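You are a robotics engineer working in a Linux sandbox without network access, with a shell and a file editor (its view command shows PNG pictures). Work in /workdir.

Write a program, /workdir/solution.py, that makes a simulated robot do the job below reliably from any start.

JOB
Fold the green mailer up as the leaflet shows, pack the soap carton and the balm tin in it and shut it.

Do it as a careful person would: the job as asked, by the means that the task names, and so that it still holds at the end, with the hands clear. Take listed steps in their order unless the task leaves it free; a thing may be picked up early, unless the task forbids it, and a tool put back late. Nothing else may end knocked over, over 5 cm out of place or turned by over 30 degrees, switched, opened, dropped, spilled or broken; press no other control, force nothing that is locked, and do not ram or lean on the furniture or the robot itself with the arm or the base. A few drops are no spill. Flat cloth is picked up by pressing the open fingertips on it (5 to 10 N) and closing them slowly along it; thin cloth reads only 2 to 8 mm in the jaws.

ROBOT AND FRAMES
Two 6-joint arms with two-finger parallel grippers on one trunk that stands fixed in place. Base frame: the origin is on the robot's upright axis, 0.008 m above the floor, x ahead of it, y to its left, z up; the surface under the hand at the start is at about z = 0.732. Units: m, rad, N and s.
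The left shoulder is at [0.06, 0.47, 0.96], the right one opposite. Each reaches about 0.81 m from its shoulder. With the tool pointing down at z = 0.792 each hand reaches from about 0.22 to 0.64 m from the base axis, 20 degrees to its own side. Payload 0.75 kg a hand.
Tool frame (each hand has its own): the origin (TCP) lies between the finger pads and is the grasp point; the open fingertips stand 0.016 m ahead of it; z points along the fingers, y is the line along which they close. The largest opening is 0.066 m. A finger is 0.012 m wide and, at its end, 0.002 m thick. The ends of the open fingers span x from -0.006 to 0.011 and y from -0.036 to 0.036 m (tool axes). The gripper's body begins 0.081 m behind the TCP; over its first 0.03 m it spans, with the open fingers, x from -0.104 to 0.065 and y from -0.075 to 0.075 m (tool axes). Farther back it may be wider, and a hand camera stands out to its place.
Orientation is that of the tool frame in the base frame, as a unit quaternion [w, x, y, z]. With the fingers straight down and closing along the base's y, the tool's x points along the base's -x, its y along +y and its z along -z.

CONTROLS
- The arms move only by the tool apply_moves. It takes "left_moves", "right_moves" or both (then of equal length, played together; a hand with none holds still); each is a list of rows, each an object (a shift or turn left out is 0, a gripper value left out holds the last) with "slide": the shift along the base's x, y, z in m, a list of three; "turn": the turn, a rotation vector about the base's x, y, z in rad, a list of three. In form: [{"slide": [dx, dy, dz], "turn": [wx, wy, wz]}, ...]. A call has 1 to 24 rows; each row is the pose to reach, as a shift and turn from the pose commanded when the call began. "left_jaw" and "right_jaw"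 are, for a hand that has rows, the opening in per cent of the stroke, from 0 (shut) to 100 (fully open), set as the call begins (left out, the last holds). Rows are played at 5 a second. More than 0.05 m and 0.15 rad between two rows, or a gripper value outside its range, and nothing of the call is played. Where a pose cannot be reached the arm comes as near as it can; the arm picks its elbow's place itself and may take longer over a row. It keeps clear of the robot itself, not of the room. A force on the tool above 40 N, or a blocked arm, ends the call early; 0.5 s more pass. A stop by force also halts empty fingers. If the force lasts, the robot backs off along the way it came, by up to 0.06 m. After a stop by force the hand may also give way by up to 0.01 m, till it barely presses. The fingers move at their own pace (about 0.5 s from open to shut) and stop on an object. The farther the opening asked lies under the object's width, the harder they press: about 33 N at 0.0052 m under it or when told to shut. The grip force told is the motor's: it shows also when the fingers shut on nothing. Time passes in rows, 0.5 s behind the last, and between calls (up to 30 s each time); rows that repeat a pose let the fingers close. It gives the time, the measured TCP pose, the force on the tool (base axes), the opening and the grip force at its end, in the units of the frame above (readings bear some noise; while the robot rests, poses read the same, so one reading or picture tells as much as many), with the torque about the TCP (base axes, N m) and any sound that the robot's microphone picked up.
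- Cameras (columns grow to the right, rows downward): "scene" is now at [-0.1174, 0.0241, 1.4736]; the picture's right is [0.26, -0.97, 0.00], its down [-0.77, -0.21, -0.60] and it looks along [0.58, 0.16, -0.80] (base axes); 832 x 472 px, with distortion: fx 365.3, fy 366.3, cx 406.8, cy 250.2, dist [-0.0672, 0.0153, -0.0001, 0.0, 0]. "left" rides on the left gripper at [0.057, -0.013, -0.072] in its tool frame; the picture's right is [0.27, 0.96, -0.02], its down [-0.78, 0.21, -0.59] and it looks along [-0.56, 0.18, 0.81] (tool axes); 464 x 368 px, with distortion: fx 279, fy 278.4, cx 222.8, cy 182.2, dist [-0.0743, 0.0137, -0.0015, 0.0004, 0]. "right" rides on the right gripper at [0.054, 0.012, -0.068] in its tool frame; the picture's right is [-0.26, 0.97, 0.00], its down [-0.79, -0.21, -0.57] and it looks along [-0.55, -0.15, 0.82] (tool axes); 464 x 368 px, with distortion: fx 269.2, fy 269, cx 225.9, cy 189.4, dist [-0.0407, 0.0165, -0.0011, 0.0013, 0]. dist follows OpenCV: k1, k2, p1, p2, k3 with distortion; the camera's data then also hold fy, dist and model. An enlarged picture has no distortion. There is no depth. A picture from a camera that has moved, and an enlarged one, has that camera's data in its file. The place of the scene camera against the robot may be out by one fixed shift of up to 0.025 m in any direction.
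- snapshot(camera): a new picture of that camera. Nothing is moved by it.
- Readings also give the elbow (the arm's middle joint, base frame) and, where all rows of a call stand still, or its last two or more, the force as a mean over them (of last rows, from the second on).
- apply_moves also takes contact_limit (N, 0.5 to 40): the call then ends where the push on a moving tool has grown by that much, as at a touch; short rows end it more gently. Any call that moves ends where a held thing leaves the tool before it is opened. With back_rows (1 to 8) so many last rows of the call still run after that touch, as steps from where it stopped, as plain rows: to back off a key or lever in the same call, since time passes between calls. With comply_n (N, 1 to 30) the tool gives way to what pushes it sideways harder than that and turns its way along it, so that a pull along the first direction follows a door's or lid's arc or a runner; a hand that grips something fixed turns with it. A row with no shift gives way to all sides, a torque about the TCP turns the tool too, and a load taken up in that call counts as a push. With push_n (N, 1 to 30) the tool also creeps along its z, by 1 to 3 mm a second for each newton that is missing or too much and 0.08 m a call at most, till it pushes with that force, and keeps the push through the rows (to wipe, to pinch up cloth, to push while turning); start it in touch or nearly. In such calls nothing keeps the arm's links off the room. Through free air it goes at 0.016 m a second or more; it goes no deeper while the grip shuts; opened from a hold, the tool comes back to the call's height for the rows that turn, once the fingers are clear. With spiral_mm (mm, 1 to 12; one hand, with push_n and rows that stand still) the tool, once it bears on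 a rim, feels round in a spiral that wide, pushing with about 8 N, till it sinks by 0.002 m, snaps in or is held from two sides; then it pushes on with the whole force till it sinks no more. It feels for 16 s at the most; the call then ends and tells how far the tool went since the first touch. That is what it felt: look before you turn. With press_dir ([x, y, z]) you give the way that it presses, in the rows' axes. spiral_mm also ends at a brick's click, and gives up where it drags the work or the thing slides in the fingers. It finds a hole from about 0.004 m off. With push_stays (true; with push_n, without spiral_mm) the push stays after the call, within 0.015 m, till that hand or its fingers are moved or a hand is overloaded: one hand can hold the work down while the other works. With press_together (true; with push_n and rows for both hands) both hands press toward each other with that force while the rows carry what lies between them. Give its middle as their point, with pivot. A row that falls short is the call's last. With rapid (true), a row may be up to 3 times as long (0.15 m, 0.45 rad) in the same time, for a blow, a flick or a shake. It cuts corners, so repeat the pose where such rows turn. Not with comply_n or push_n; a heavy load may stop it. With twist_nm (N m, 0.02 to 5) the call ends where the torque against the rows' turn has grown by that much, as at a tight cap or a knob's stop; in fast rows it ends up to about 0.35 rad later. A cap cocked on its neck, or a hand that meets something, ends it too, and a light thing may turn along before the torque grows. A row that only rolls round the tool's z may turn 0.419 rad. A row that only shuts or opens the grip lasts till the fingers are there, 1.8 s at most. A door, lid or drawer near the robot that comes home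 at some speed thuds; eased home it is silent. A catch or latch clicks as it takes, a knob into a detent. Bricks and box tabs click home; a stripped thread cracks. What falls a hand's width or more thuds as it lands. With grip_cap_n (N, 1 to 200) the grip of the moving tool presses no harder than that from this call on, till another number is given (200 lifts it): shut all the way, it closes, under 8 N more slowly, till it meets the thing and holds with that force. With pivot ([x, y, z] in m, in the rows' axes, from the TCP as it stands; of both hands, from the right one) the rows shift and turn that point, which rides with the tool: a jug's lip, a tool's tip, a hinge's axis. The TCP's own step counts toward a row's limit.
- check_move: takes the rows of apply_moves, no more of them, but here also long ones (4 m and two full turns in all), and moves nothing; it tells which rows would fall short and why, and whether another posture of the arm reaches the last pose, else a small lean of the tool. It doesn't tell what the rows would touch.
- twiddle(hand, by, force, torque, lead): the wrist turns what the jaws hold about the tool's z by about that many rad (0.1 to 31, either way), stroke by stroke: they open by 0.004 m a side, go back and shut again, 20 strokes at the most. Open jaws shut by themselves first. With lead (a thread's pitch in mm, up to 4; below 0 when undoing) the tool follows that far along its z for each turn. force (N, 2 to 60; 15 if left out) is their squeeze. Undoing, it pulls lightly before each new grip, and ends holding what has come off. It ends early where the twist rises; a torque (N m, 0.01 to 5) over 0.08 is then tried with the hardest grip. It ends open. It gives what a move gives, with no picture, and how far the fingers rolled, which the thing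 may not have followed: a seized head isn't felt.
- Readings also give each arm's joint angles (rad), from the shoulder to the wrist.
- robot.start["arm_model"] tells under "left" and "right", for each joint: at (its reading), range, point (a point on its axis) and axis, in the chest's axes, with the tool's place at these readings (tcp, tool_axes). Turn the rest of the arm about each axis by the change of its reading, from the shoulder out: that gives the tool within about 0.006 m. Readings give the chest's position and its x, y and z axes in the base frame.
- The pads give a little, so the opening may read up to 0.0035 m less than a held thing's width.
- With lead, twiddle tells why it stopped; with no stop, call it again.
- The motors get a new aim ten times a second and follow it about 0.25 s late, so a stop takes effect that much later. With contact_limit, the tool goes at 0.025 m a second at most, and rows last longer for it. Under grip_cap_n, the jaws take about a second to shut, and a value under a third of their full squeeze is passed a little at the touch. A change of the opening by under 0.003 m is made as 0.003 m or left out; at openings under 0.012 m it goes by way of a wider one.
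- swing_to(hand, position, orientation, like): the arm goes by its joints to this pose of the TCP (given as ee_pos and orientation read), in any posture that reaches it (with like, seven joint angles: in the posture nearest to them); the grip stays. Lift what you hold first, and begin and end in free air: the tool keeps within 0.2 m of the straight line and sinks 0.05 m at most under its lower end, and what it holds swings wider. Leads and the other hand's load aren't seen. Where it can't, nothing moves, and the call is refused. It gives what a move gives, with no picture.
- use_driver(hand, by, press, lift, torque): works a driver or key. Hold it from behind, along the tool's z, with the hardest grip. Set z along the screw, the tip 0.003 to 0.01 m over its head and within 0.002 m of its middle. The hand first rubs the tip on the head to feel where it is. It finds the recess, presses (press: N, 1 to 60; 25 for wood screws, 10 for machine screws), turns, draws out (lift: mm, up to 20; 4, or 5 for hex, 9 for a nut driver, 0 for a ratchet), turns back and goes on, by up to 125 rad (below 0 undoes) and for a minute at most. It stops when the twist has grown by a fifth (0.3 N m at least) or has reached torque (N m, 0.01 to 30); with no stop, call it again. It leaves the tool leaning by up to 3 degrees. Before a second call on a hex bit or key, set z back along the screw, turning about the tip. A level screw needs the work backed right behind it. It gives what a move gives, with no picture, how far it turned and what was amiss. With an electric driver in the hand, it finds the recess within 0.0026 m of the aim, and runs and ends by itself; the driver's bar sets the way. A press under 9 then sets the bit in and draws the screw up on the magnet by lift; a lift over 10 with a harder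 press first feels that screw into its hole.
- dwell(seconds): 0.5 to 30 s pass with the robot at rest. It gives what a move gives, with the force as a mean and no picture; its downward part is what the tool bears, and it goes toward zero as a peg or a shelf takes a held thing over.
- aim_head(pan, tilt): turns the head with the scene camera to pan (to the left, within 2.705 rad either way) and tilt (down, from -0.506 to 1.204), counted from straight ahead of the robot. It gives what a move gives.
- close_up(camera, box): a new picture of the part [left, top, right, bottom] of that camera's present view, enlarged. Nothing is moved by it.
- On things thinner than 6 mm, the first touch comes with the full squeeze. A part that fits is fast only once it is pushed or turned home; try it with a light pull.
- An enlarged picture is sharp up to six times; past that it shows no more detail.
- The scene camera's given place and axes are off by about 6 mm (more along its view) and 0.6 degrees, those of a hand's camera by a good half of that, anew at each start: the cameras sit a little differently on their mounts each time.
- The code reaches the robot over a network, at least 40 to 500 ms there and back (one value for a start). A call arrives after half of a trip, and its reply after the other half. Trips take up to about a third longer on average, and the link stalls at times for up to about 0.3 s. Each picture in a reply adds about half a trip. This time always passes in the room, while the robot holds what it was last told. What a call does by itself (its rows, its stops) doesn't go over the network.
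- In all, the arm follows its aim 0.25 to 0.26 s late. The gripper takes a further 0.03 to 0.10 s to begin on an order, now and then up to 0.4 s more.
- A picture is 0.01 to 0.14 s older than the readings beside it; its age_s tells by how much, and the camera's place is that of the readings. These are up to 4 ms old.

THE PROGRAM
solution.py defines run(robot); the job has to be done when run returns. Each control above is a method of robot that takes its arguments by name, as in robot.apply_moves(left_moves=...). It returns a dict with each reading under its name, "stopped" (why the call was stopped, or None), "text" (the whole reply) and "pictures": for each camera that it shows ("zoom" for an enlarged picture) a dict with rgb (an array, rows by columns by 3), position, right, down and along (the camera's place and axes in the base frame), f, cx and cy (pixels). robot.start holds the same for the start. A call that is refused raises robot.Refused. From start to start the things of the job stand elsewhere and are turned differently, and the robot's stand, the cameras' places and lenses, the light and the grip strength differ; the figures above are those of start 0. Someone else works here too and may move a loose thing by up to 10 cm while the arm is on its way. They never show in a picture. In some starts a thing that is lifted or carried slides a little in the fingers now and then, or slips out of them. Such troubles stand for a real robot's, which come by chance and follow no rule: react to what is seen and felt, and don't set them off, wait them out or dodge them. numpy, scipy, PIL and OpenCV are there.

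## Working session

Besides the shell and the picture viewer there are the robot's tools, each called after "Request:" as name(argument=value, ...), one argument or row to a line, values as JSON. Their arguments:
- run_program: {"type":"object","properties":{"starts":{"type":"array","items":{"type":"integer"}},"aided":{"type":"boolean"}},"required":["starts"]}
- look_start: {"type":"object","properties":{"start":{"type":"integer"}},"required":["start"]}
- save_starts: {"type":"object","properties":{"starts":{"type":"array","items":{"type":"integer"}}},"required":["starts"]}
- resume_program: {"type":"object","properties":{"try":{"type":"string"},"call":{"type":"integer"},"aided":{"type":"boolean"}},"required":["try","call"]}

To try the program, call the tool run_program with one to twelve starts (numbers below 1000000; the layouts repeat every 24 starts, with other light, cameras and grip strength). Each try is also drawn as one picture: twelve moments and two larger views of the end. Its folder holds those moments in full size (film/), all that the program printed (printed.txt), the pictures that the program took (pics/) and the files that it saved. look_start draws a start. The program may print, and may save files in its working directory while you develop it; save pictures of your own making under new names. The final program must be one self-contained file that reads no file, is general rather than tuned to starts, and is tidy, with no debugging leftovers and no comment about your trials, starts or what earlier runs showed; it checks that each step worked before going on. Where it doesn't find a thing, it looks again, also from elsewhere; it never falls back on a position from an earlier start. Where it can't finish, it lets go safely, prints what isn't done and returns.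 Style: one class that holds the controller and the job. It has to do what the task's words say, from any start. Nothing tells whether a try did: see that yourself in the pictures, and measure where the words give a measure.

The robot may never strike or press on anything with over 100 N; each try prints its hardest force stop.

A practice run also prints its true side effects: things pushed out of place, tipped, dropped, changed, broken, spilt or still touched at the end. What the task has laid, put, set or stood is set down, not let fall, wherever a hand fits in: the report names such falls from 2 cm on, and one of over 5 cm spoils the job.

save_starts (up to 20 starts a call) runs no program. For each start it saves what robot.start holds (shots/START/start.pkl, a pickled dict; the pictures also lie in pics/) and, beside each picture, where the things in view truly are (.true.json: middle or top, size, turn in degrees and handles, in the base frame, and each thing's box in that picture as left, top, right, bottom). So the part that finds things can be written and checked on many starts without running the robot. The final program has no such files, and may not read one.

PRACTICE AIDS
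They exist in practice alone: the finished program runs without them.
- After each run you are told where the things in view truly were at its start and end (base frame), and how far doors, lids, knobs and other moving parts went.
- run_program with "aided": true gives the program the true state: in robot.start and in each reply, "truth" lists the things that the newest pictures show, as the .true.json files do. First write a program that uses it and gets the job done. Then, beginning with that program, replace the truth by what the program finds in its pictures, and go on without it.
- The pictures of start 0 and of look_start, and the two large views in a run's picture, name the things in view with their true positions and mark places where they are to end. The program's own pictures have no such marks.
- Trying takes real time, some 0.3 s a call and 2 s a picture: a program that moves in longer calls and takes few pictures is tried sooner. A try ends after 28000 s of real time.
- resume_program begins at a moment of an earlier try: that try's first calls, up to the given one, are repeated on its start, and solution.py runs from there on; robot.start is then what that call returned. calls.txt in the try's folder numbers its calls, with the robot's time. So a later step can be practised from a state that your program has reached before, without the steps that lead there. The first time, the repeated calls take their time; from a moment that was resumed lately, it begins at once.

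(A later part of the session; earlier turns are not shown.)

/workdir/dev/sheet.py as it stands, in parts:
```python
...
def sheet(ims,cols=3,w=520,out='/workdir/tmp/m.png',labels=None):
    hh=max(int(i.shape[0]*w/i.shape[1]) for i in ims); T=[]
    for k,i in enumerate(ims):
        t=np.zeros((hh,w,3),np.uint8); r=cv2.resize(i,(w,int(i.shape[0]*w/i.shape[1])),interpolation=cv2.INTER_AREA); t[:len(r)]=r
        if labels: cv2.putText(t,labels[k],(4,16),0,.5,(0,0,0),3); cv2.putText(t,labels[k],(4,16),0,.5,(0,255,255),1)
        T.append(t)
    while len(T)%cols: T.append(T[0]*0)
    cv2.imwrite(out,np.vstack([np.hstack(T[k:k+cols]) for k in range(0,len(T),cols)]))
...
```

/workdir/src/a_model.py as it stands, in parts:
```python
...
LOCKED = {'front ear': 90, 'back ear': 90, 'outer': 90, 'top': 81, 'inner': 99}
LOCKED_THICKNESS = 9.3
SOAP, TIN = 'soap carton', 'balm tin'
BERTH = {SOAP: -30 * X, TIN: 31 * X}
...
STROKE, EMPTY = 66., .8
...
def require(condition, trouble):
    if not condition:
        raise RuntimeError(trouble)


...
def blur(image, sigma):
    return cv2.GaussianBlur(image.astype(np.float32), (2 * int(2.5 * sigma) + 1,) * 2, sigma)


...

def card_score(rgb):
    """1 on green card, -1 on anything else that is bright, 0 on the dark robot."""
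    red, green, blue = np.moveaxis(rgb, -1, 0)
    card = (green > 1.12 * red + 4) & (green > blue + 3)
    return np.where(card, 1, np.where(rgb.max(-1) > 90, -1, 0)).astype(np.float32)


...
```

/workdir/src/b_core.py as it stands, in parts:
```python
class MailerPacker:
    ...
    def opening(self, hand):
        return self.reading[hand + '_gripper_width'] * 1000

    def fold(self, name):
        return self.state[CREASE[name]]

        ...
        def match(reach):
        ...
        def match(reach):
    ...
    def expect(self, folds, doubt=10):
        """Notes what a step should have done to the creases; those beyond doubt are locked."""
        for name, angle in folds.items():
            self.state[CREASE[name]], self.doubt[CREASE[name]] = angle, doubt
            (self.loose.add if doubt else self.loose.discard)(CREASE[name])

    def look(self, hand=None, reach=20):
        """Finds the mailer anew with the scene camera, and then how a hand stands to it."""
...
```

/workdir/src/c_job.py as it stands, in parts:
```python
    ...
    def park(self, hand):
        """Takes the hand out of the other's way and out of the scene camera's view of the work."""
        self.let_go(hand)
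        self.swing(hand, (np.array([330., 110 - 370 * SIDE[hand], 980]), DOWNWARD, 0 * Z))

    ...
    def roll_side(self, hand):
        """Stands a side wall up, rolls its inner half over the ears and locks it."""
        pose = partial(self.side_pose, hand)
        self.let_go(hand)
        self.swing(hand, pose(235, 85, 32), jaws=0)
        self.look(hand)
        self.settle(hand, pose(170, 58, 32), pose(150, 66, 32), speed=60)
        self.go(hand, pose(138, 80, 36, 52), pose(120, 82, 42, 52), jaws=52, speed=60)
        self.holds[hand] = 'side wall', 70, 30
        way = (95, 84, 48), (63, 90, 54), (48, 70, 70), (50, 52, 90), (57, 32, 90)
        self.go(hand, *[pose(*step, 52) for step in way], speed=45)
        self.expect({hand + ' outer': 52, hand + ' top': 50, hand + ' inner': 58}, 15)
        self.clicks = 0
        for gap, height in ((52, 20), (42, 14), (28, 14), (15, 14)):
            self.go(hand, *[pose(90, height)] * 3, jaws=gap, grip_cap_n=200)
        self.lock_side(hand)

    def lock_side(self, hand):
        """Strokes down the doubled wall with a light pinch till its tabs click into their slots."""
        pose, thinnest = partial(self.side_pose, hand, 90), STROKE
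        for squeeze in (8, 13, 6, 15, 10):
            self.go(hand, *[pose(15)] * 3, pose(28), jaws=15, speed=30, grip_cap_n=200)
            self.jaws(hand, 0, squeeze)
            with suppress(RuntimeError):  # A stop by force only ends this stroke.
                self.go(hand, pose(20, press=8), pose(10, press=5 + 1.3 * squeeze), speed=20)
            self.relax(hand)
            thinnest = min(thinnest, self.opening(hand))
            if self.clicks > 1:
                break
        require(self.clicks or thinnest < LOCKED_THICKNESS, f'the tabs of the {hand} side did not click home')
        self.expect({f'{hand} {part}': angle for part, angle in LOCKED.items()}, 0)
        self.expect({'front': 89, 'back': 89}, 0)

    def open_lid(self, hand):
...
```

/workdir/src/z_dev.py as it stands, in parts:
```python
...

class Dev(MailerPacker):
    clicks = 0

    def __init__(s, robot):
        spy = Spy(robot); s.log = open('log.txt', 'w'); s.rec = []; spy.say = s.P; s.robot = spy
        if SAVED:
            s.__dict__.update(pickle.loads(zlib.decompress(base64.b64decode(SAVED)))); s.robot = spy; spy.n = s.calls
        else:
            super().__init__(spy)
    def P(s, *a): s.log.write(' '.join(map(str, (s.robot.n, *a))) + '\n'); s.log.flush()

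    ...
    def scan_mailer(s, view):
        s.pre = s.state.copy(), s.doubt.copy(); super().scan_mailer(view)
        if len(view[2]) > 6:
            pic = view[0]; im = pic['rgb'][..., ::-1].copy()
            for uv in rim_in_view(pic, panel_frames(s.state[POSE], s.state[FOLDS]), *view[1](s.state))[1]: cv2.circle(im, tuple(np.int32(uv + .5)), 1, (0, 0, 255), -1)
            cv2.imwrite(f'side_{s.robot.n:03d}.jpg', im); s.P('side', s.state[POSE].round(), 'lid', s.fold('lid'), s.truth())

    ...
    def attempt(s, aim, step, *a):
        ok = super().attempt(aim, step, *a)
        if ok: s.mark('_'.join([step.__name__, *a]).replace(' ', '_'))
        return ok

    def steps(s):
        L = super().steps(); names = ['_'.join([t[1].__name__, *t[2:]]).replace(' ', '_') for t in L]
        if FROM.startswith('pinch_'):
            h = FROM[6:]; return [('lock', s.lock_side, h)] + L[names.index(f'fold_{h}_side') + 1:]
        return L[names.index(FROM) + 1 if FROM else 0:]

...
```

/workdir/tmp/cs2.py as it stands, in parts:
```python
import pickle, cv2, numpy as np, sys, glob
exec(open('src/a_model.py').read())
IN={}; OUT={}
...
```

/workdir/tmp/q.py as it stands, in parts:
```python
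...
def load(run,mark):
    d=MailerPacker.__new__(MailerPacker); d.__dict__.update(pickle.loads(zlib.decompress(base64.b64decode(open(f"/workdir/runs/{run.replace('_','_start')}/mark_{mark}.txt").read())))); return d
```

```bash
cd /workdir && free -m | head -2; sed -i "s/\[::23\])/[::23].copy())/; s/\[::61\])/[::161].copy())/" tmp/cs2.py && python3 tmp/cs2.py
```

```text
               total        used        free      shared  buff/cache   available
Mem:            3984         243        3839          13          51        3740
0 130095 in miss 0.016 bg med [177. 158. 123.] white g-r pct [-10.  -8.  -4.] g-b [-6. -2.  3.] card max 202.0
1 40963 in miss 0.040 bg med [204. 200. 146.] white g-r pct [0. 4. 8.] g-b [14. 21. 29.] card max 237.0
2 75267 in miss 0.019 bg med [192. 175. 133.] white g-r pct [0. 1. 8.] g-b [-0.  1.  7.] card max 194.0
3 35243 in miss 0.036 bg med [186. 160. 139.] white g-r pct [-17. -12.  -2.] g-b [ 1.  7. 16.] card max 235.0
4 1091 in miss 0.998 bg med [182. 140. 126.] white g-r pct [-12.  -9.  -7.] g-b [-12. -10.  -6.] card max 193.0
5 105161 in miss 0.015 bg med [173. 145. 116.] white g-r pct [-3. -1.  0.] g-b [10. 14. 15.] card max 207.0
6 53928 in miss 0.047 bg med [190. 168. 150.] white g-r pct [2. 5. 9.] g-b [-9. -1.  3.] card max 236.0
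7 52408 in miss 0.034 bg med [209. 180. 143.] white g-r pct [-5.  0.  7.] g-b [-3.  0.  8.] card max 234.0
8 41912 in miss 0.050 bg med [223. 197. 177.] white g-r pct [-20. -11.  -4.] g-b [-6. 10. 15.] card max 241.0
9 12194 in miss 0.084 bg med [177. 149. 114.] white g-r pct [-14. -11.  -3.] g-b [ 6. 11. 12.] card max 232.0
10 276327 in miss 0.037 bg med [218. 187. 135.] white g-r pct [-0.  1.  5.] g-b [-0.  1. 15.] card max 218.0
11 50282 in miss 0.021 bg med [177. 155. 122.] white g-r pct [-7.  1.  8.] g-b [ 0. 32. 34.] card max 207.0
12 64033 in miss 0.028 bg med [254. 252. 217.] white g-r pct [-0.  1.  2.] g-b [ 1. 17. 36.] card max 245.0
13 30593 in miss 0.042 bg med [162. 160. 133.] white g-r pct [ 6.  8. 11.] g-b [-7. -6. -3.] card max 241.0
21 54021 in miss 0.076 bg med [198. 172. 144.] white g-r pct [-0.  1. 16.] g-b [ 4.  7. 26.] card max 243.0
24 13342 in miss 0.005 bg med [161. 132. 120.] white g-r pct [-11.  -4.   0.] g-b [-6. -1.  2.] card max 191.0
25 78501 in miss 0.014 bg med [171. 144. 116.] white g-r pct [-0.  2.  6.] g-b [-1.  0.  5.] card max 188.0
27 60513 in miss 0.031 bg med [193. 186. 176.] white g-r pct [-3.  0.  6.] g-b [ 0.  6. 12.] card max 238.0
28 33923 in miss 0.038 bg med [213. 189. 149.] white g-r pct [-23.  -7.  -2.] g-b [ 4. 14. 26.] card max 238.0
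29 9310 in miss 0.026 bg med [107.  80.  68.] white g-r pct [-19.  -9.  -3.] g-b [-1.  5. 12.] card max 174.0
30 48920 in miss 0.026 bg med [163. 141. 110.] white g-r pct [-0.  2. 13.] g-b [1. 4. 9.] card max 210.0
32 78852 in miss 0.031 bg med [219. 181. 149.] white g-r pct [-17.  -4.  -1.] g-b [ 3. 25. 28.] card max 255.0
34 104163 in miss 0.009 bg med [140. 127.  99.] white g-r pct [-2.  0.  2.] g-b [-4.  3.  7.] card max 195.0
35 46527 in miss 0.026 bg med [191. 166. 104.] white g-r pct [-12.  -5.  -1.] g-b [ 9. 12. 14.] card max 213.0
36 115744 in miss 0.071 bg med [208. 193. 143.] white g-r pct [ 0.  3. 10.] g-b [ 0.  4. 38.] card max 253.0
37 20254 in miss 0.092 bg med [220. 182. 123.] white g-r pct [-11.  -3.   0.] g-b [19. 30. 32.] card max 252.0
45 28219 in miss 0.003 bg med [179. 174. 121.] white g-r pct [14. 17. 21.] g-b [ 5. 11. 14.] card max 194.0
48 90983 in miss 0.019 bg med [212. 203. 177.] white g-r pct [-6.  2. 16.] g-b [-3. 13. 19.] card max 210.0
49 43098 in miss 0.055 bg med [241. 237. 215.] white g-r pct [-0.  1.  7.] g-b [ 0.  9. 23.] card max 253.0
50 63075 in miss 0.027 bg med [180. 171. 139.] white g-r pct [-1.  4.  7.] g-b [-6. -4.  2.] card max 217.0
51 27242 in miss 0.054 bg med [151. 136. 105.] white g-r pct [-2.  0.  6.] g-b [-14. -10.  -5.] card max 233.0
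53 26273 in miss 0.050 bg med [180. 158. 122.] white g-r pct [-10.  -6.  -2.] g-b [ 9. 10. 12.] card max 219.0
54 36896 in miss 0.049 bg med [198. 174. 139.] white g-r pct [-2.  0.  6.] g-b [-10.  -7.   3.] card max 236.0
55 91967 in miss 0.018 bg med [177. 163. 121.] white g-r pct [ 2.  4. 11.] g-b [-8. -5.  9.] card max 208.0
57 50043 in miss 0.047 bg med [207. 173. 123.] white g-r pct [-4.  0.  2.] g-b [11. 18. 20.] card max 244.0
58 60999 in miss 0.023 bg med [166. 155. 126.] white g-r pct [-6. -1.  2.] g-b [-6. -1.  3.] card max 206.0
59 27647 in miss 0.052 bg med [144. 136. 122.] white g-r pct [ 8. 11. 18.] g-b [-18. -11.   8.] card max 246.0
60 18547 in miss 0.078 bg med [196. 177. 160.] white g-r pct [-15.  -5.  -0.] g-b [-2.  9. 12.] card max 224.0
75 24550 in miss 0.052 bg med [197. 174. 126.] white g-r pct [ 4.  9. 11.] g-b [ 2. 12. 15.] card max 228.0
81 20647 in miss 0.075 bg med [196. 185. 142.] white g-r pct [-3.  0.  4.] g-b [ 0.  5. 29.] card max 254.0
104 75847 in miss 0.022 bg med [182. 175. 122.] white g-r pct [0. 2. 9.] g-b [-0.  3. 30.] card max 254.0
```

```bash
cd /workdir && cat > tmp/cs3.py <<'E'
import pickle, cv2, numpy as np
IN,OUT=pickle.load(open('tmp/cols.pkl','rb'))
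rows=[]
for lo,hi in ((150,190),(190,215),(215,240),(240,256)):
    im=np.zeros((130,110,3))
    for D,ch in ((IN,1),(OUT,2)):
        for k,a in D.items():
            if k==4: continue
            n=len(a); a=a[(a[:,1]>=lo)&(a[:,1]<hi)]
            H=np.histogram2d(a[:,1]-a[:,2],a[:,1]-a[:,0],(np.arange(-30,101),np.arange(-30,81)))[0]/n
            im[...,ch]=np.maximum(im[...,ch],H)
    im=np.clip((np.log10(im+1e-9)+5.2)/2.5,0,1)*255
    im=cv2.resize(np.uint8(im),None,fx=4,fy=4,interpolation=0)
    for v in range(-20,80,20): cv2.line(im,((v+30)*4,0),((v+30)*4,520),(120,60,60) if v else (255,255,255)); cv2.line(im,(0,(v+30)*4),(440,(v+30)*4),(120,60,60) if v else (255,255,255))
    g=(lo+hi)/2; th=g-(g-4)/1.12; cv2.line(im,(int((th+30)*4),0),(int((th+30)*4),520),(255,255,0))
    cv2.putText(im,f'g {lo}-{hi}',(5,20),0,.6,(255,255,255)); rows.append(im)
cv2.imwrite('tmp/m.png',np.hstack(rows))
E
python3 tmp/cs3.py
```

```text
(no output)
```

View /workdir/tmp/m.png

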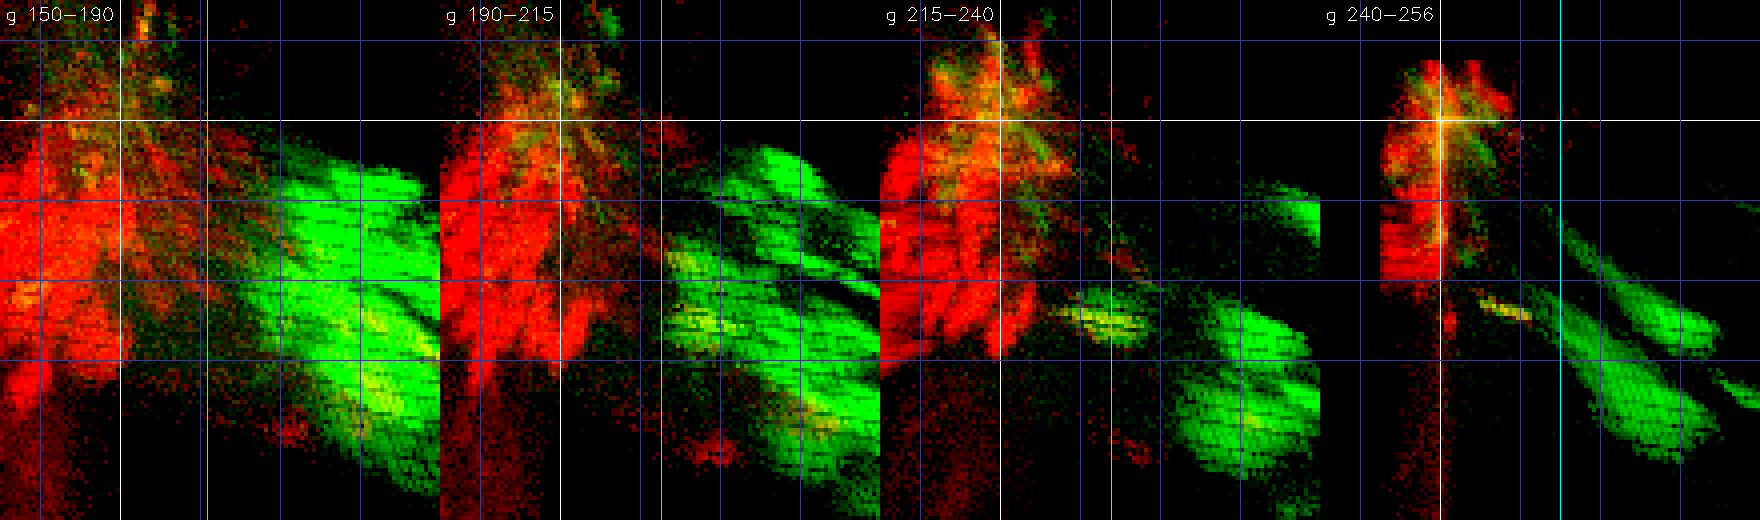

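```bash
cd /workdir && cat runs/102_start21/printed.txt; ls runs/102_start21/pics | grep zoom.png | tr '\n' ' '; cat sh.py; grep -n -i "click" runs/102_start21/calls.txt | cut -c1-200 | head; sed -n '230,236p' runs/102_start21/calls.txt | cut -c1-250
```

```text
Could not lock the right side: the tabs of the right side did not click home
Could not lock the left side: the mailer is not where it should be
Could not lock the left side: the mailer is not where it should be
Could not lock the left side: the mailer is not where it should be
Could not lock the left side: the mailer is not where it should be
Not done: lock the left side, turn the box for packing, pack the soap carton, pack the balm tin, fold the tuck, fold the left wing, fold the right wing, shut the lid
004_zoom.png 005_zoom.png 008_zoom.png 012_zoom.png 016_zoom.png 021_zoom.png 026_zoom.png 030_zoom.png 034_zoom.png 039_zoom.png 056_zoom.png 070_zoom.png 084_zoom.png 098_zoom.png 104_zoom.png 117_zoom.png 129_zoom.png 140_zoom.png 143_zoom.png 158_zoom.png 178_zoom.png 180_zoom.png 189_zoom.png 196_zoom.png 200_zoom.png 207_zoom.png 209_zoom.png 224_zoom.png 231_zoom.png 234_zoom.png 241_zoom.png 251_zoom.png 258_zoom.png 267_zoom.png 279_zoom.png 320_zoom.png 324_zoom.png 334_zoom.png 343_zoom.png 355_zoom.png 389_zoom.png 398_zoom.png 399_zoom.png 400_zoom.png 401_zoom.png 402_zoom.png 404_zoom.png 407_zoom.png 408_zoom.png 411_zoom.png 414_zoom.png 421_zoom.png 423_zoom.png 424_zoom.png 427_zoom.png 428_zoom.png 429_zoom.png 432_zoom.png 435_zoom.png 436_zoom.png 443_zoom.png 445_zoom.png 446_zoom.png 449_zoom.png 450_zoom.png 453_zoom.png 456_zoom.png "sh.py RUN|last PATTERN cols width [slice]"
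import sys,glob,os,cv2; sys.path.insert(0,'/workdir/dev'); from sheet import sheet
d=sorted(glob.glob('/workdir/runs/'+('*' if sys.argv[1]=='last' else sys.argv[1].replace('_','_start'))))[-1]
fs=sorted(glob.glob(d+'/'+{'fit':'fit_*','zoom':'pics/*zoom*.png','pics':'pics/*.png','film':'film/*'}.get(sys.argv[2],sys.argv[2])))
if len(sys.argv)>5: fs=eval('fs['+sys.argv[5]+']') if ':' in sys.argv[5] else [fs[int(k)] for k in sys.argv[5].split(',')]
sheet([cv2.imread(f) for f in fs],int(sys.argv[3]),int(sys.argv[4]),labels=[os.path.basename(f)[:-4] for f in fs])
230 601.7 s apply_moves
231 612.7 s dwell
232 614.3 s apply_moves
233 616.2 s apply_moves
234 618.6 s apply_moves
235 622.1 s apply_moves
236 622.7 s close_up
```

```bash
cd /workdir && python3 sh.py 102_21 zoom 4 480 30:42
```

```text
(no output)
```

View /workdir/tmp/m.png

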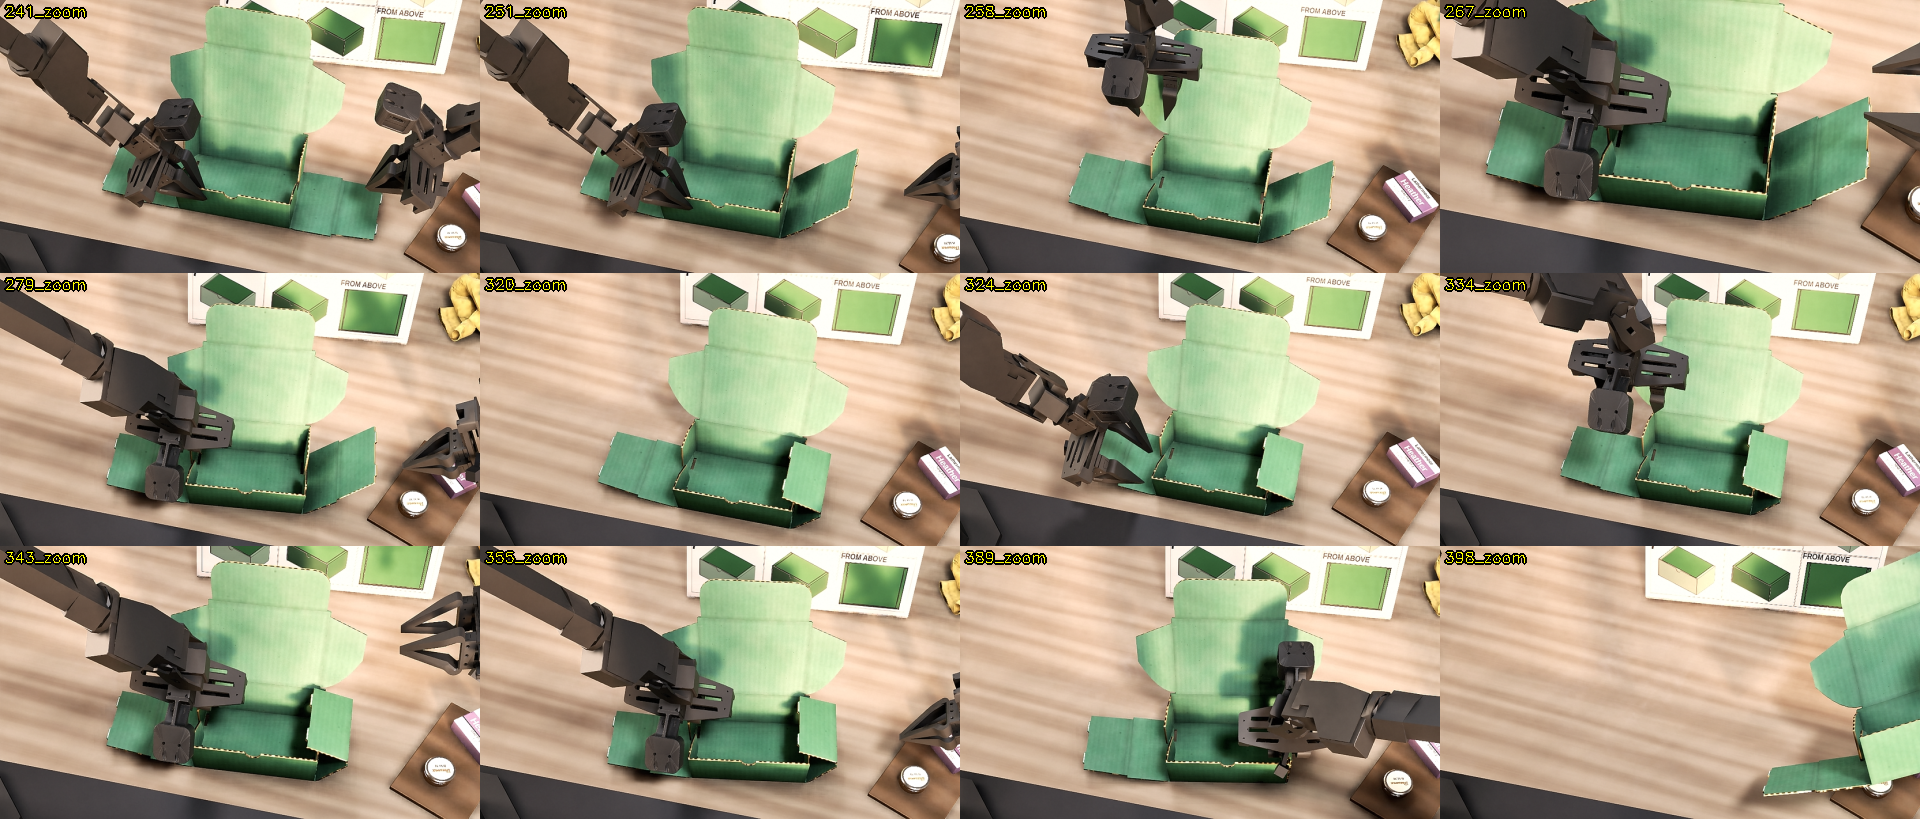

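```bash
cd /workdir && for d in runs/09[2-8]* runs/10[013]*; do [ -f $d/log.txt ] || continue; python3 - $d <<'E'
import sys,re
L=open(sys.argv[1]+'/log.txt').read().split('\n'); out=[]; c=0; w=[]
for l in L:
    if '=====' in l and 'pinch' not in l:
        if 'side' in l: out.append(f"{l.split()[-1][5:6]}: clicks {c} w {w}")
        c=0; w=[]
    c+=''.join(re.findall('heard.*',l)).count('click')
    if ' relax ' in l: w.append(float(re.search(r' w([\d.]+)',l)[1]))
if out: print(sys.argv[1][5:],*out)
E
done; grep -h -o "heard.*" runs/101*/log.txt | cut -c1-120| sort | uniq -c | sort -rn | head
```

```text
092_start25 r: clicks 2 w [9.7] l: clicks 2 w [8.8]
092_start28 r: clicks 2 w [12.7, 8.7] l: clicks 2 w [14.3, 8.4]
092_start30 r: clicks 2 w [11.0, 9.6] l: clicks 4 w [8.7]
092_start32 r: clicks 2 w [8.9] l: clicks 2 w [8.6]
092_start34 r: clicks 2 w [10.0] l: clicks 2 w [8.9]
092_start35 r: clicks 2 w [12.0, 8.8] l: clicks 2 w [15.2, 8.8]
092_start37 r: clicks 2 w [10.0] l: clicks 0 w [8.6]
097_start36 r: clicks 2 w [8.9] l: clicks 2 w [12.2, 8.6]
097_start49 r: clicks 2 w [9.2] l: clicks 0 w [14.7, 8.7, 9.1, 9.1, 8.7, 8.8, 8.6, 8.8]
097_start50 r: clicks 2 w [9.0] l: clicks 2 w [8.7]
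097_start51 r: clicks 2 w [9.0] l: clicks 2 w [10.6, 8.6]
097_start53 r: clicks 2 w [9.2] l: clicks 4 w [8.9]
097_start57 r: clicks 2 w [9.7] l: clicks 2 w [8.6]
101_start54 r: clicks 2 w [9.2, 8.8] l: clicks 2 w [14.6, 8.5]
101_start58 r: clicks 2 w [9.5, 8.9] l: clicks 2 w [8.6, 8.7]
101_start59 r: clicks 2 w [9.7] l: clicks 4 w [8.5]
101_start60 r: clicks 2 w [9.9] l: clicks 2 w [8.9]
101_start75 r: clicks 2 w [9.0] l: clicks 4 w [8.7]
101_start81 r: clicks 2 w [9.2] l: clicks 2 w [10.5, 8.5]
103_start45 r: clicks 2 w [11.4, 8.7]
     13 heard: click, click
      1 heard in swing_to ['heard: click, click']Traceback (most recent call last):
  File "<stdin>", line 8, in <module>
TypeError: 'NoneType' object is not subscriptable
```

```bash
cd /workdir && for d in runs/09[27]* runs/10[13]*; do [ -f $d/log.txt ] || continue; python3 - $d <<'E'
import sys,re
L=open(sys.argv[1]+'/log.txt').read().split('\n')
k=[i for i,l in enumerate(L) if 'pinch_right' in l]
if k:
    F=[l for l in L[:k[0]] if re.match(r'\d+ fit ',l)][-3:]
    print(sys.argv[1][5:], ' | '.join(' '.join(re.findall(r' (?:b|f|lid)=\S+',l)) for l in F), ' || true', *re.findall(r' (?:b|f|lid)=\S+',L[k[0]-1]))
E
done
```

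```text
092_start25  f=83  b=61 |  f=84  b=87 |  f=83  b=87  lid=-26  || true  b=89
092_start28  f=82  b=63 |  f=83  b=89 |  f=83  b=89  lid=-26  || true  b=89
092_start30  f=83  b=63 |  f=84  b=86 |  f=83  b=87  lid=-27  || true  b=88
092_start32  f=83  b=61 |  f=83  b=89 |  f=83  b=87  lid=-25  || true  b=89
092_start34  f=83  b=63 |  f=83  b=88 |  f=82  b=87  lid=-26  || true  b=88
092_start35  f=83  b=65  lid=-4 |  f=84  b=88 |  f=83  b=87  lid=-25  || true  b=89
092_start36  f=82  b=63 |  f=83  b=87 |  f=83  b=88  lid=-28  || true  b=88
092_start37  f=83  b=62 |  f=83  b=88 |  f=83  b=88  lid=-28  || true  b=88
097_start36  f=82  b=64 |  f=83  b=88 |  f=83  b=88  lid=-28  || true  b=88
097_start49  f=82  b=62 |  f=82  b=88 |  f=82  b=89  lid=-27  || true  b=89
097_start50  f=83  b=63 |  f=83  b=89 |  f=83  b=88  lid=-27  || true  b=89
097_start51  f=83  b=61 |  f=84  b=89 |  f=84  b=88  lid=-27  || true  b=90
097_start53  f=81  b=64 |  f=82  b=87 |  f=82  b=87  lid=-27  || true  b=87
097_start57  f=83  b=63 |  f=84  b=89 |  f=83  b=89  lid=-26  || true  b=89
101_start54  f=83  b=63 |  f=83  b=88 |  f=83  b=89  lid=-29  || true  b=89
101_start58  f=83  b=64 |  f=84  b=87 |  f=84  b=87  lid=-27  || true  b=89
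101_start59  f=82  b=64 |  f=82  b=87 |  f=82  b=88  lid=-28  || true  b=87
101_start60  f=83  b=62 |  f=83  b=88 |  f=83  b=88  lid=-28  || true  b=87
101_start75  f=83  b=65 |  f=83  b=89 |  f=83  b=88  lid=-28  || true  b=88
101_start81  f=83  b=64 |  f=84  b=88 |  f=83  b=88  lid=-27  || true  b=89
103_start45  f=82  b=64 |  f=83  b=88 |  f=82  b=88  lid=-27  || true  b=88
```

```bash
cd /workdir && cp -r src src_bak_102 && cat > tmp/e.py <<'E'
import sys; sys.dont_write_bytecode=True; sys.path.insert(0,'dev'); from ed import sub
sub('src/a_model.py',('''    """1 on green card, -1 on anything else that is bright, 0 on the dark robot."""
    red, green, blue = np.moveaxis(rgb, -1, 0)
    card = (green > 1.12 * red + 4) & (green > blue + 3)
    return np.where(card, 1, np.where(rgb.max(-1) > 90, -1, 0)).astype(np.float32)
''','''    """1 on green card, also where glare makes it pale, -1 on anything else that is bright, 0 on the dark robot."""
    red, green, blue = np.moveaxis(rgb, -1, 0)
    card, bright = (green > 1.12 * red + 4) & (green > blue + 3), rgb.max(-1) > 90
    table_tint = np.median(np.append((green - red)[bright & ~card], 0))
    pale = (green > 190) & (green - red > max(8, table_tint + 20)) & (green > blue + 30)
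    return np.where(card | pale, 1, np.where(bright, -1, 0)).astype(np.float32)
'''))
E
python3 tmp/e.py; cat > tmp/cs4.py <<'E'
import pickle, cv2, numpy as np, sys, glob
old={}; exec(open('src_bak_102/a_model.py').read(),old)
exec(open('src/a_model.py').read())
best={}
fs=[f for p in ('080','083','088','092','097','099','101','102','103') for f in glob.glob(f'runs/{p}*/pics/*.png')]+glob.glob('shots/*/pics/*.png')
print(len(fs))
for f in fs:
    im=cv2.imread(f)[::2,::2,::-1]; s=blur(im,.5); d=(card_score(s)!=old['card_score'](s)); d=cv2.erode(np.uint8(d),np.ones((3,3))).mean()
    key=(f.split('/')[1].split('start')[-1], f.split('_')[-1].replace('scene','zoom'))
    if d>best.get(key,(0,))[0]: best[key]=d,f
L=sorted(best.values())[::-1][:16]; ims=[]
for d,f in L:
    print('%.4f'%d,f); im=cv2.imread(f); s=blur(im[...,::-1],.8); im[card_score(s)!=old['card_score'](s)]=(255,0,255); ims.append(im)
sys.path.insert(0,'dev'); from sheet import sheet
sheet(ims,4,450,labels=[f[5:] for _,f in L])
E
time python3 tmp/cs4.py
```

```text
5588
0.0769 runs/103_start21/pics/347_zoom.png
0.0465 runs/092_start32/pics/280_left.png
0.0114 runs/099_start61/pics/350_zoom.png
0.0108 runs/092_start30/pics/087_left.png
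0.0076 runs/088_start55/pics/325_right.png
0.0068 runs/097_start51/pics/028_right.png
0.0063 shots/10/pics/000_left.png
0.0060 runs/097_start57/pics/009_right.png
0.0059 runs/083_start2/pics/418_right.png
0.0052 runs/102_start22/pics/312_right.png
0.0051 runs/097_start50/pics/026_right.png
0.0048 runs/080_start6/pics/000_right.png
0.0034 runs/080_start2/pics/412_zoom.png
0.0033 runs/088_start55/pics/006_left.png
0.0033 runs/092_start37/pics/196_right.png
0.0030 runs/092_start36/pics/428_left.png
real	1m30.411s
user	1m16.754s
sys	0m3.296s
```

View /workdir/tmp/m.png

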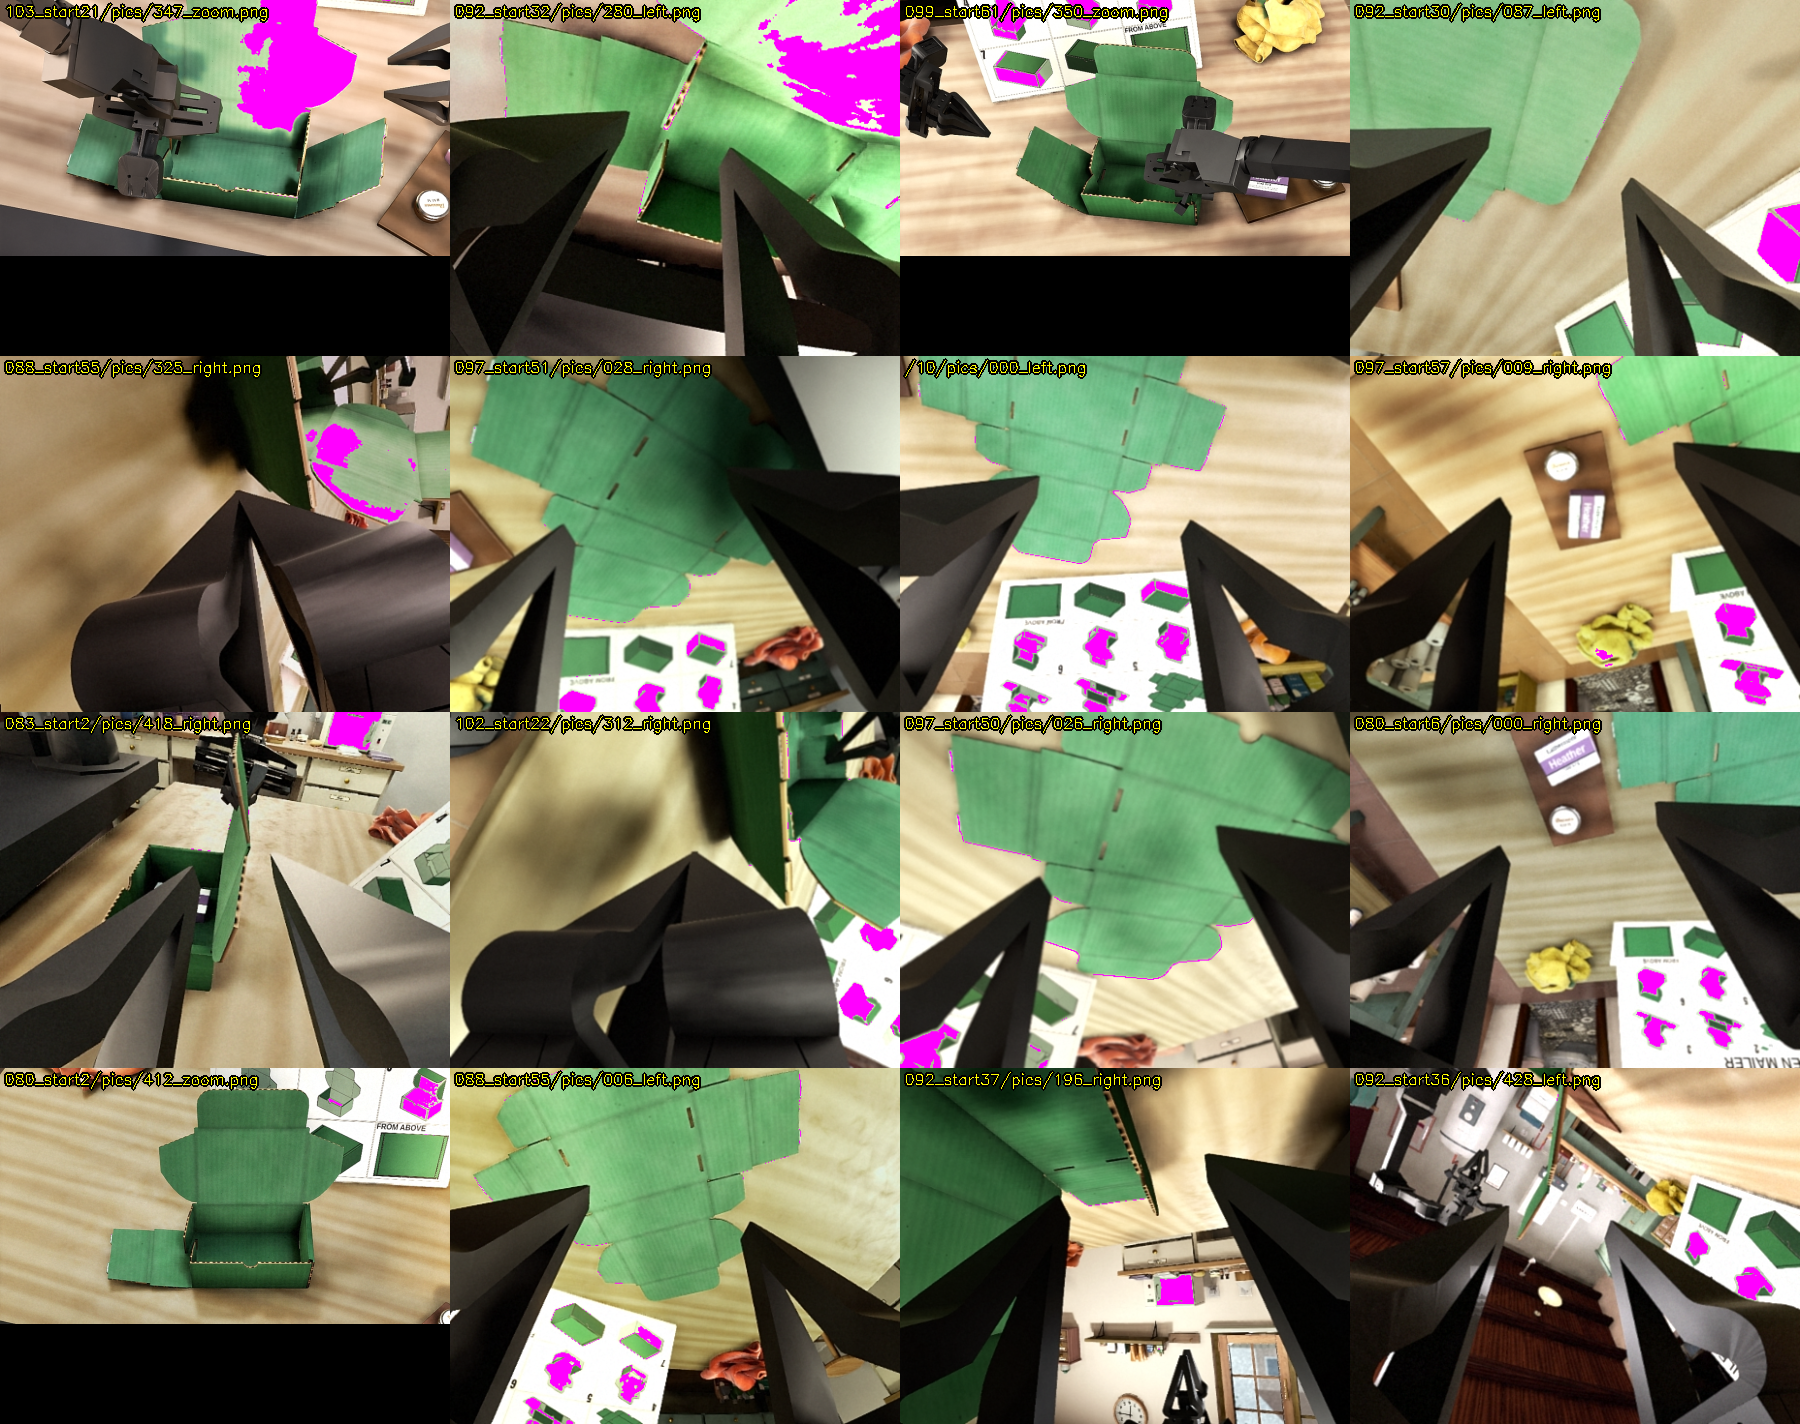

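```bash
cd /workdir && cat > tmp/rescan.py <<'E'
import sys; sys.dont_write_bytecode=True
import pickle, cv2, numpy as np, glob
cv2.setNumThreads(1)
def build(d):
    g={}; exec(''.join(open(f'{d}/{n}.py').read() for n in 'a_model b_core c_job d_job z_dev'.split()),g); return g
G={'old':build('src_bak_102'),'new':build('src')}
lo=int(sys.argv[1])
for run in sys.argv[2:]:
    worst={'old':0,'new':0}; n=0
    for r in pickle.load(open(f"runs/{run.replace('_','_start')}/rec.pkl",'rb')):
        if r['before'] is None or r['n']<lo or 'dist' in r['pic'] and any(r['pic']['dist']): continue
        pic=dict(r['pic'],rgb=cv2.imdecode(r['pic']['rgb'],1)); out={}
        s=G['new']['smooth'](pic)
        if (G['new']['card_score'](s)!=G['old']['card_score'](s)).mean()<.003: continue
        for k,g in G.items():
            d=g['MailerPacker'].__new__(g['MailerPacker']); d.state,d.doubt=r['before'][0].copy(),r['before'][1].copy()
            d.scan_mailer((pic,lambda x:(r['eye'],r['axes'])))
            out[k]={g['short'](c):round(d.fold(c)-r['now'][g['short'](c)]) for c in g['CREASE'] if g['short'](c) in r['now'] and d.doubt[g['CREASE'][c]]}
            worst[k]=max([worst[k],*map(abs,out[k].values())])
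        n+=1
        if any(abs(out['old'][c]-out['new'][c])>4 for c in out['old']): print(run,r['n'],*[f"{k}:{ {c:e for c,e in o.items() if abs(e)>4} }" for k,o in out.items()],flush=True)
    print(run,n,worst,flush=True)
E
export OMP_NUM_THREADS=1 OPENBLAS_NUM_THREADS=1; (timeout 550 python3 tmp/rescan.py 60 103_21 > tmp/r1.txt &  timeout 550 python3 tmp/rescan.py 100 092_37 097_50 101_81 101_59 097_36 092_30 097_51 101_75 097_49 > tmp/r2.txt; wait); cat tmp/r1.txt tmp/r2.txt
```

```text
103_21 83 old:{'b': -5, 'lid': 7, 'tuck': 6} new:{'b': -6, 'lid': 7}
103_21 137 old:{} new:{'b': 8}
103_21 154 old:{} new:{}
103_21 226 old:{'b': 19, 'lid': 16, 'RbE': 7} new:{'RbE': 7}
103_21 234 old:{'b': 37, 'lid': 19} new:{'b': -8, 'lid': 10}
103_21 252 old:{'b': 36, 'lid': 19, 'tuck': -7} new:{'b': 10, 'tuck': -6}
103_21 263 old:{'b': 34, 'lid': 23, 'tuck': -15} new:{'tuck': -7, 'LbE': 6, 'RbE': 9}
103_21 279 old:{'lid': 6, 'tuck': -22} new:{'tuck': -23, 'RbE': 7}
103_21 289 old:{'b': 10, 'lid': 19, 'tuck': 17, 'LfE': 9} new:{'lid': -5, 'tuck': 8, 'RbE': 6}
103_21 297 old:{'b': 40, 'lid': 9} new:{'b': -5, 'lid': 8}
103_21 315 old:{'b': 37, 'lid': 13} new:{'b': 15, 'lid': -10}
103_21 30 {'old': 40, 'new': 23}
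092_37 0 {'old': 0, 'new': 0}
097_50 0 {'old': 0, 'new': 0}
101_81 0 {'old': 0, 'new': 0}
101_59 0 {'old': 0, 'new': 0}
097_36 0 {'old': 0, 'new': 0}
092_30 0 {'old': 0, 'new': 0}
097_51 0 {'old': 0, 'new': 0}
101_75 0 {'old': 0, 'new': 0}
097_49 0 {'old': 0, 'new': 0}
```

```bash
cd /workdir && cat > tmp/e.py <<'E'
import sys; sys.dont_write_bytecode=True; sys.path.insert(0,'dev'); from ed import sub
sub('src/a_model.py',("LOCKED_THICKNESS = 9.3\n",""))
sub('src/c_job.py',("""        self.lock_side(hand)

    def lock_side""","""        self.lock_side(hand)
        if self.clicks < 2:
            self.park(hand)
            self.look()
            require(self.fold(hand + ' outer') > 78, f'the tabs of the {hand} side did not click home')
        self.expect({f'{hand} {part}': angle for part, angle in LOCKED.items()}, 0)
        self.expect({'front': 89, 'back': 89}, 0)

    def lock_side"""),
("""        pose, thinnest = partial(self.side_pose, hand, 90), STROKE
""","""        pose = partial(self.side_pose, hand, 90)
"""),
("""            thinnest = min(thinnest, self.opening(hand))
            if self.clicks > 1:
                break
        require(self.clicks or thinnest < LOCKED_THICKNESS, f'the tabs of the {hand} side did not click home')
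        self.expect({f'{hand} {part}': angle for part, angle in LOCKED.items()}, 0)
        self.expect({'front': 89, 'back': 89}, 0)
""","""            if self.clicks >= 2:
                return
"""))
E
python3 tmp/e.py; cat > jobs/lk.py <<'E'
def job(d):
    n = {'b': 0}
    bend, lock = Dev.bend, Dev.lock_side
    def b(s, hand, name, angle, press=0):
        if (name, angle) == ('back', 88) and not n['b']:
            n['b'] = 1; angle = 71
        bend(s, hand, name, angle, press)
    def l(s, hand):
        lock(s, hand); s.P('!clicks', s.clicks); s.clicks = 0
    Dev.bend, Dev.lock_side = b, l
    for t in d.steps():
        if not d.attempt(*t) or t[1].__name__ == 'clear_tray': break
E
./mk lk; cat rs lg
```

```text
#!/bin/bash
cd /workdir; n=$(ls runs | tail -1 | cut -c1-3); for d in runs/${1:-$n}_*; do echo "## $d $(grep '=====' $d/log.txt | tail -1)"; grep -E '!|#stop' $d/log.txt | grep -v -E 'left the tool|tight.* 0.0[12]$' | sed -E 's/^([0-9]+) ([a-z_]*)[^!]*!/\1 \2 !/' | cut -c1-150 | head -${2:-14}; done
#!/bin/bash
# lg RUN_startN from to [width]
awk -v a=$2 -v b=$3 '$1>=a && $1<=b' /workdir/runs/${1/_/_start}/log.txt | cut -c1-${4:-170}
```

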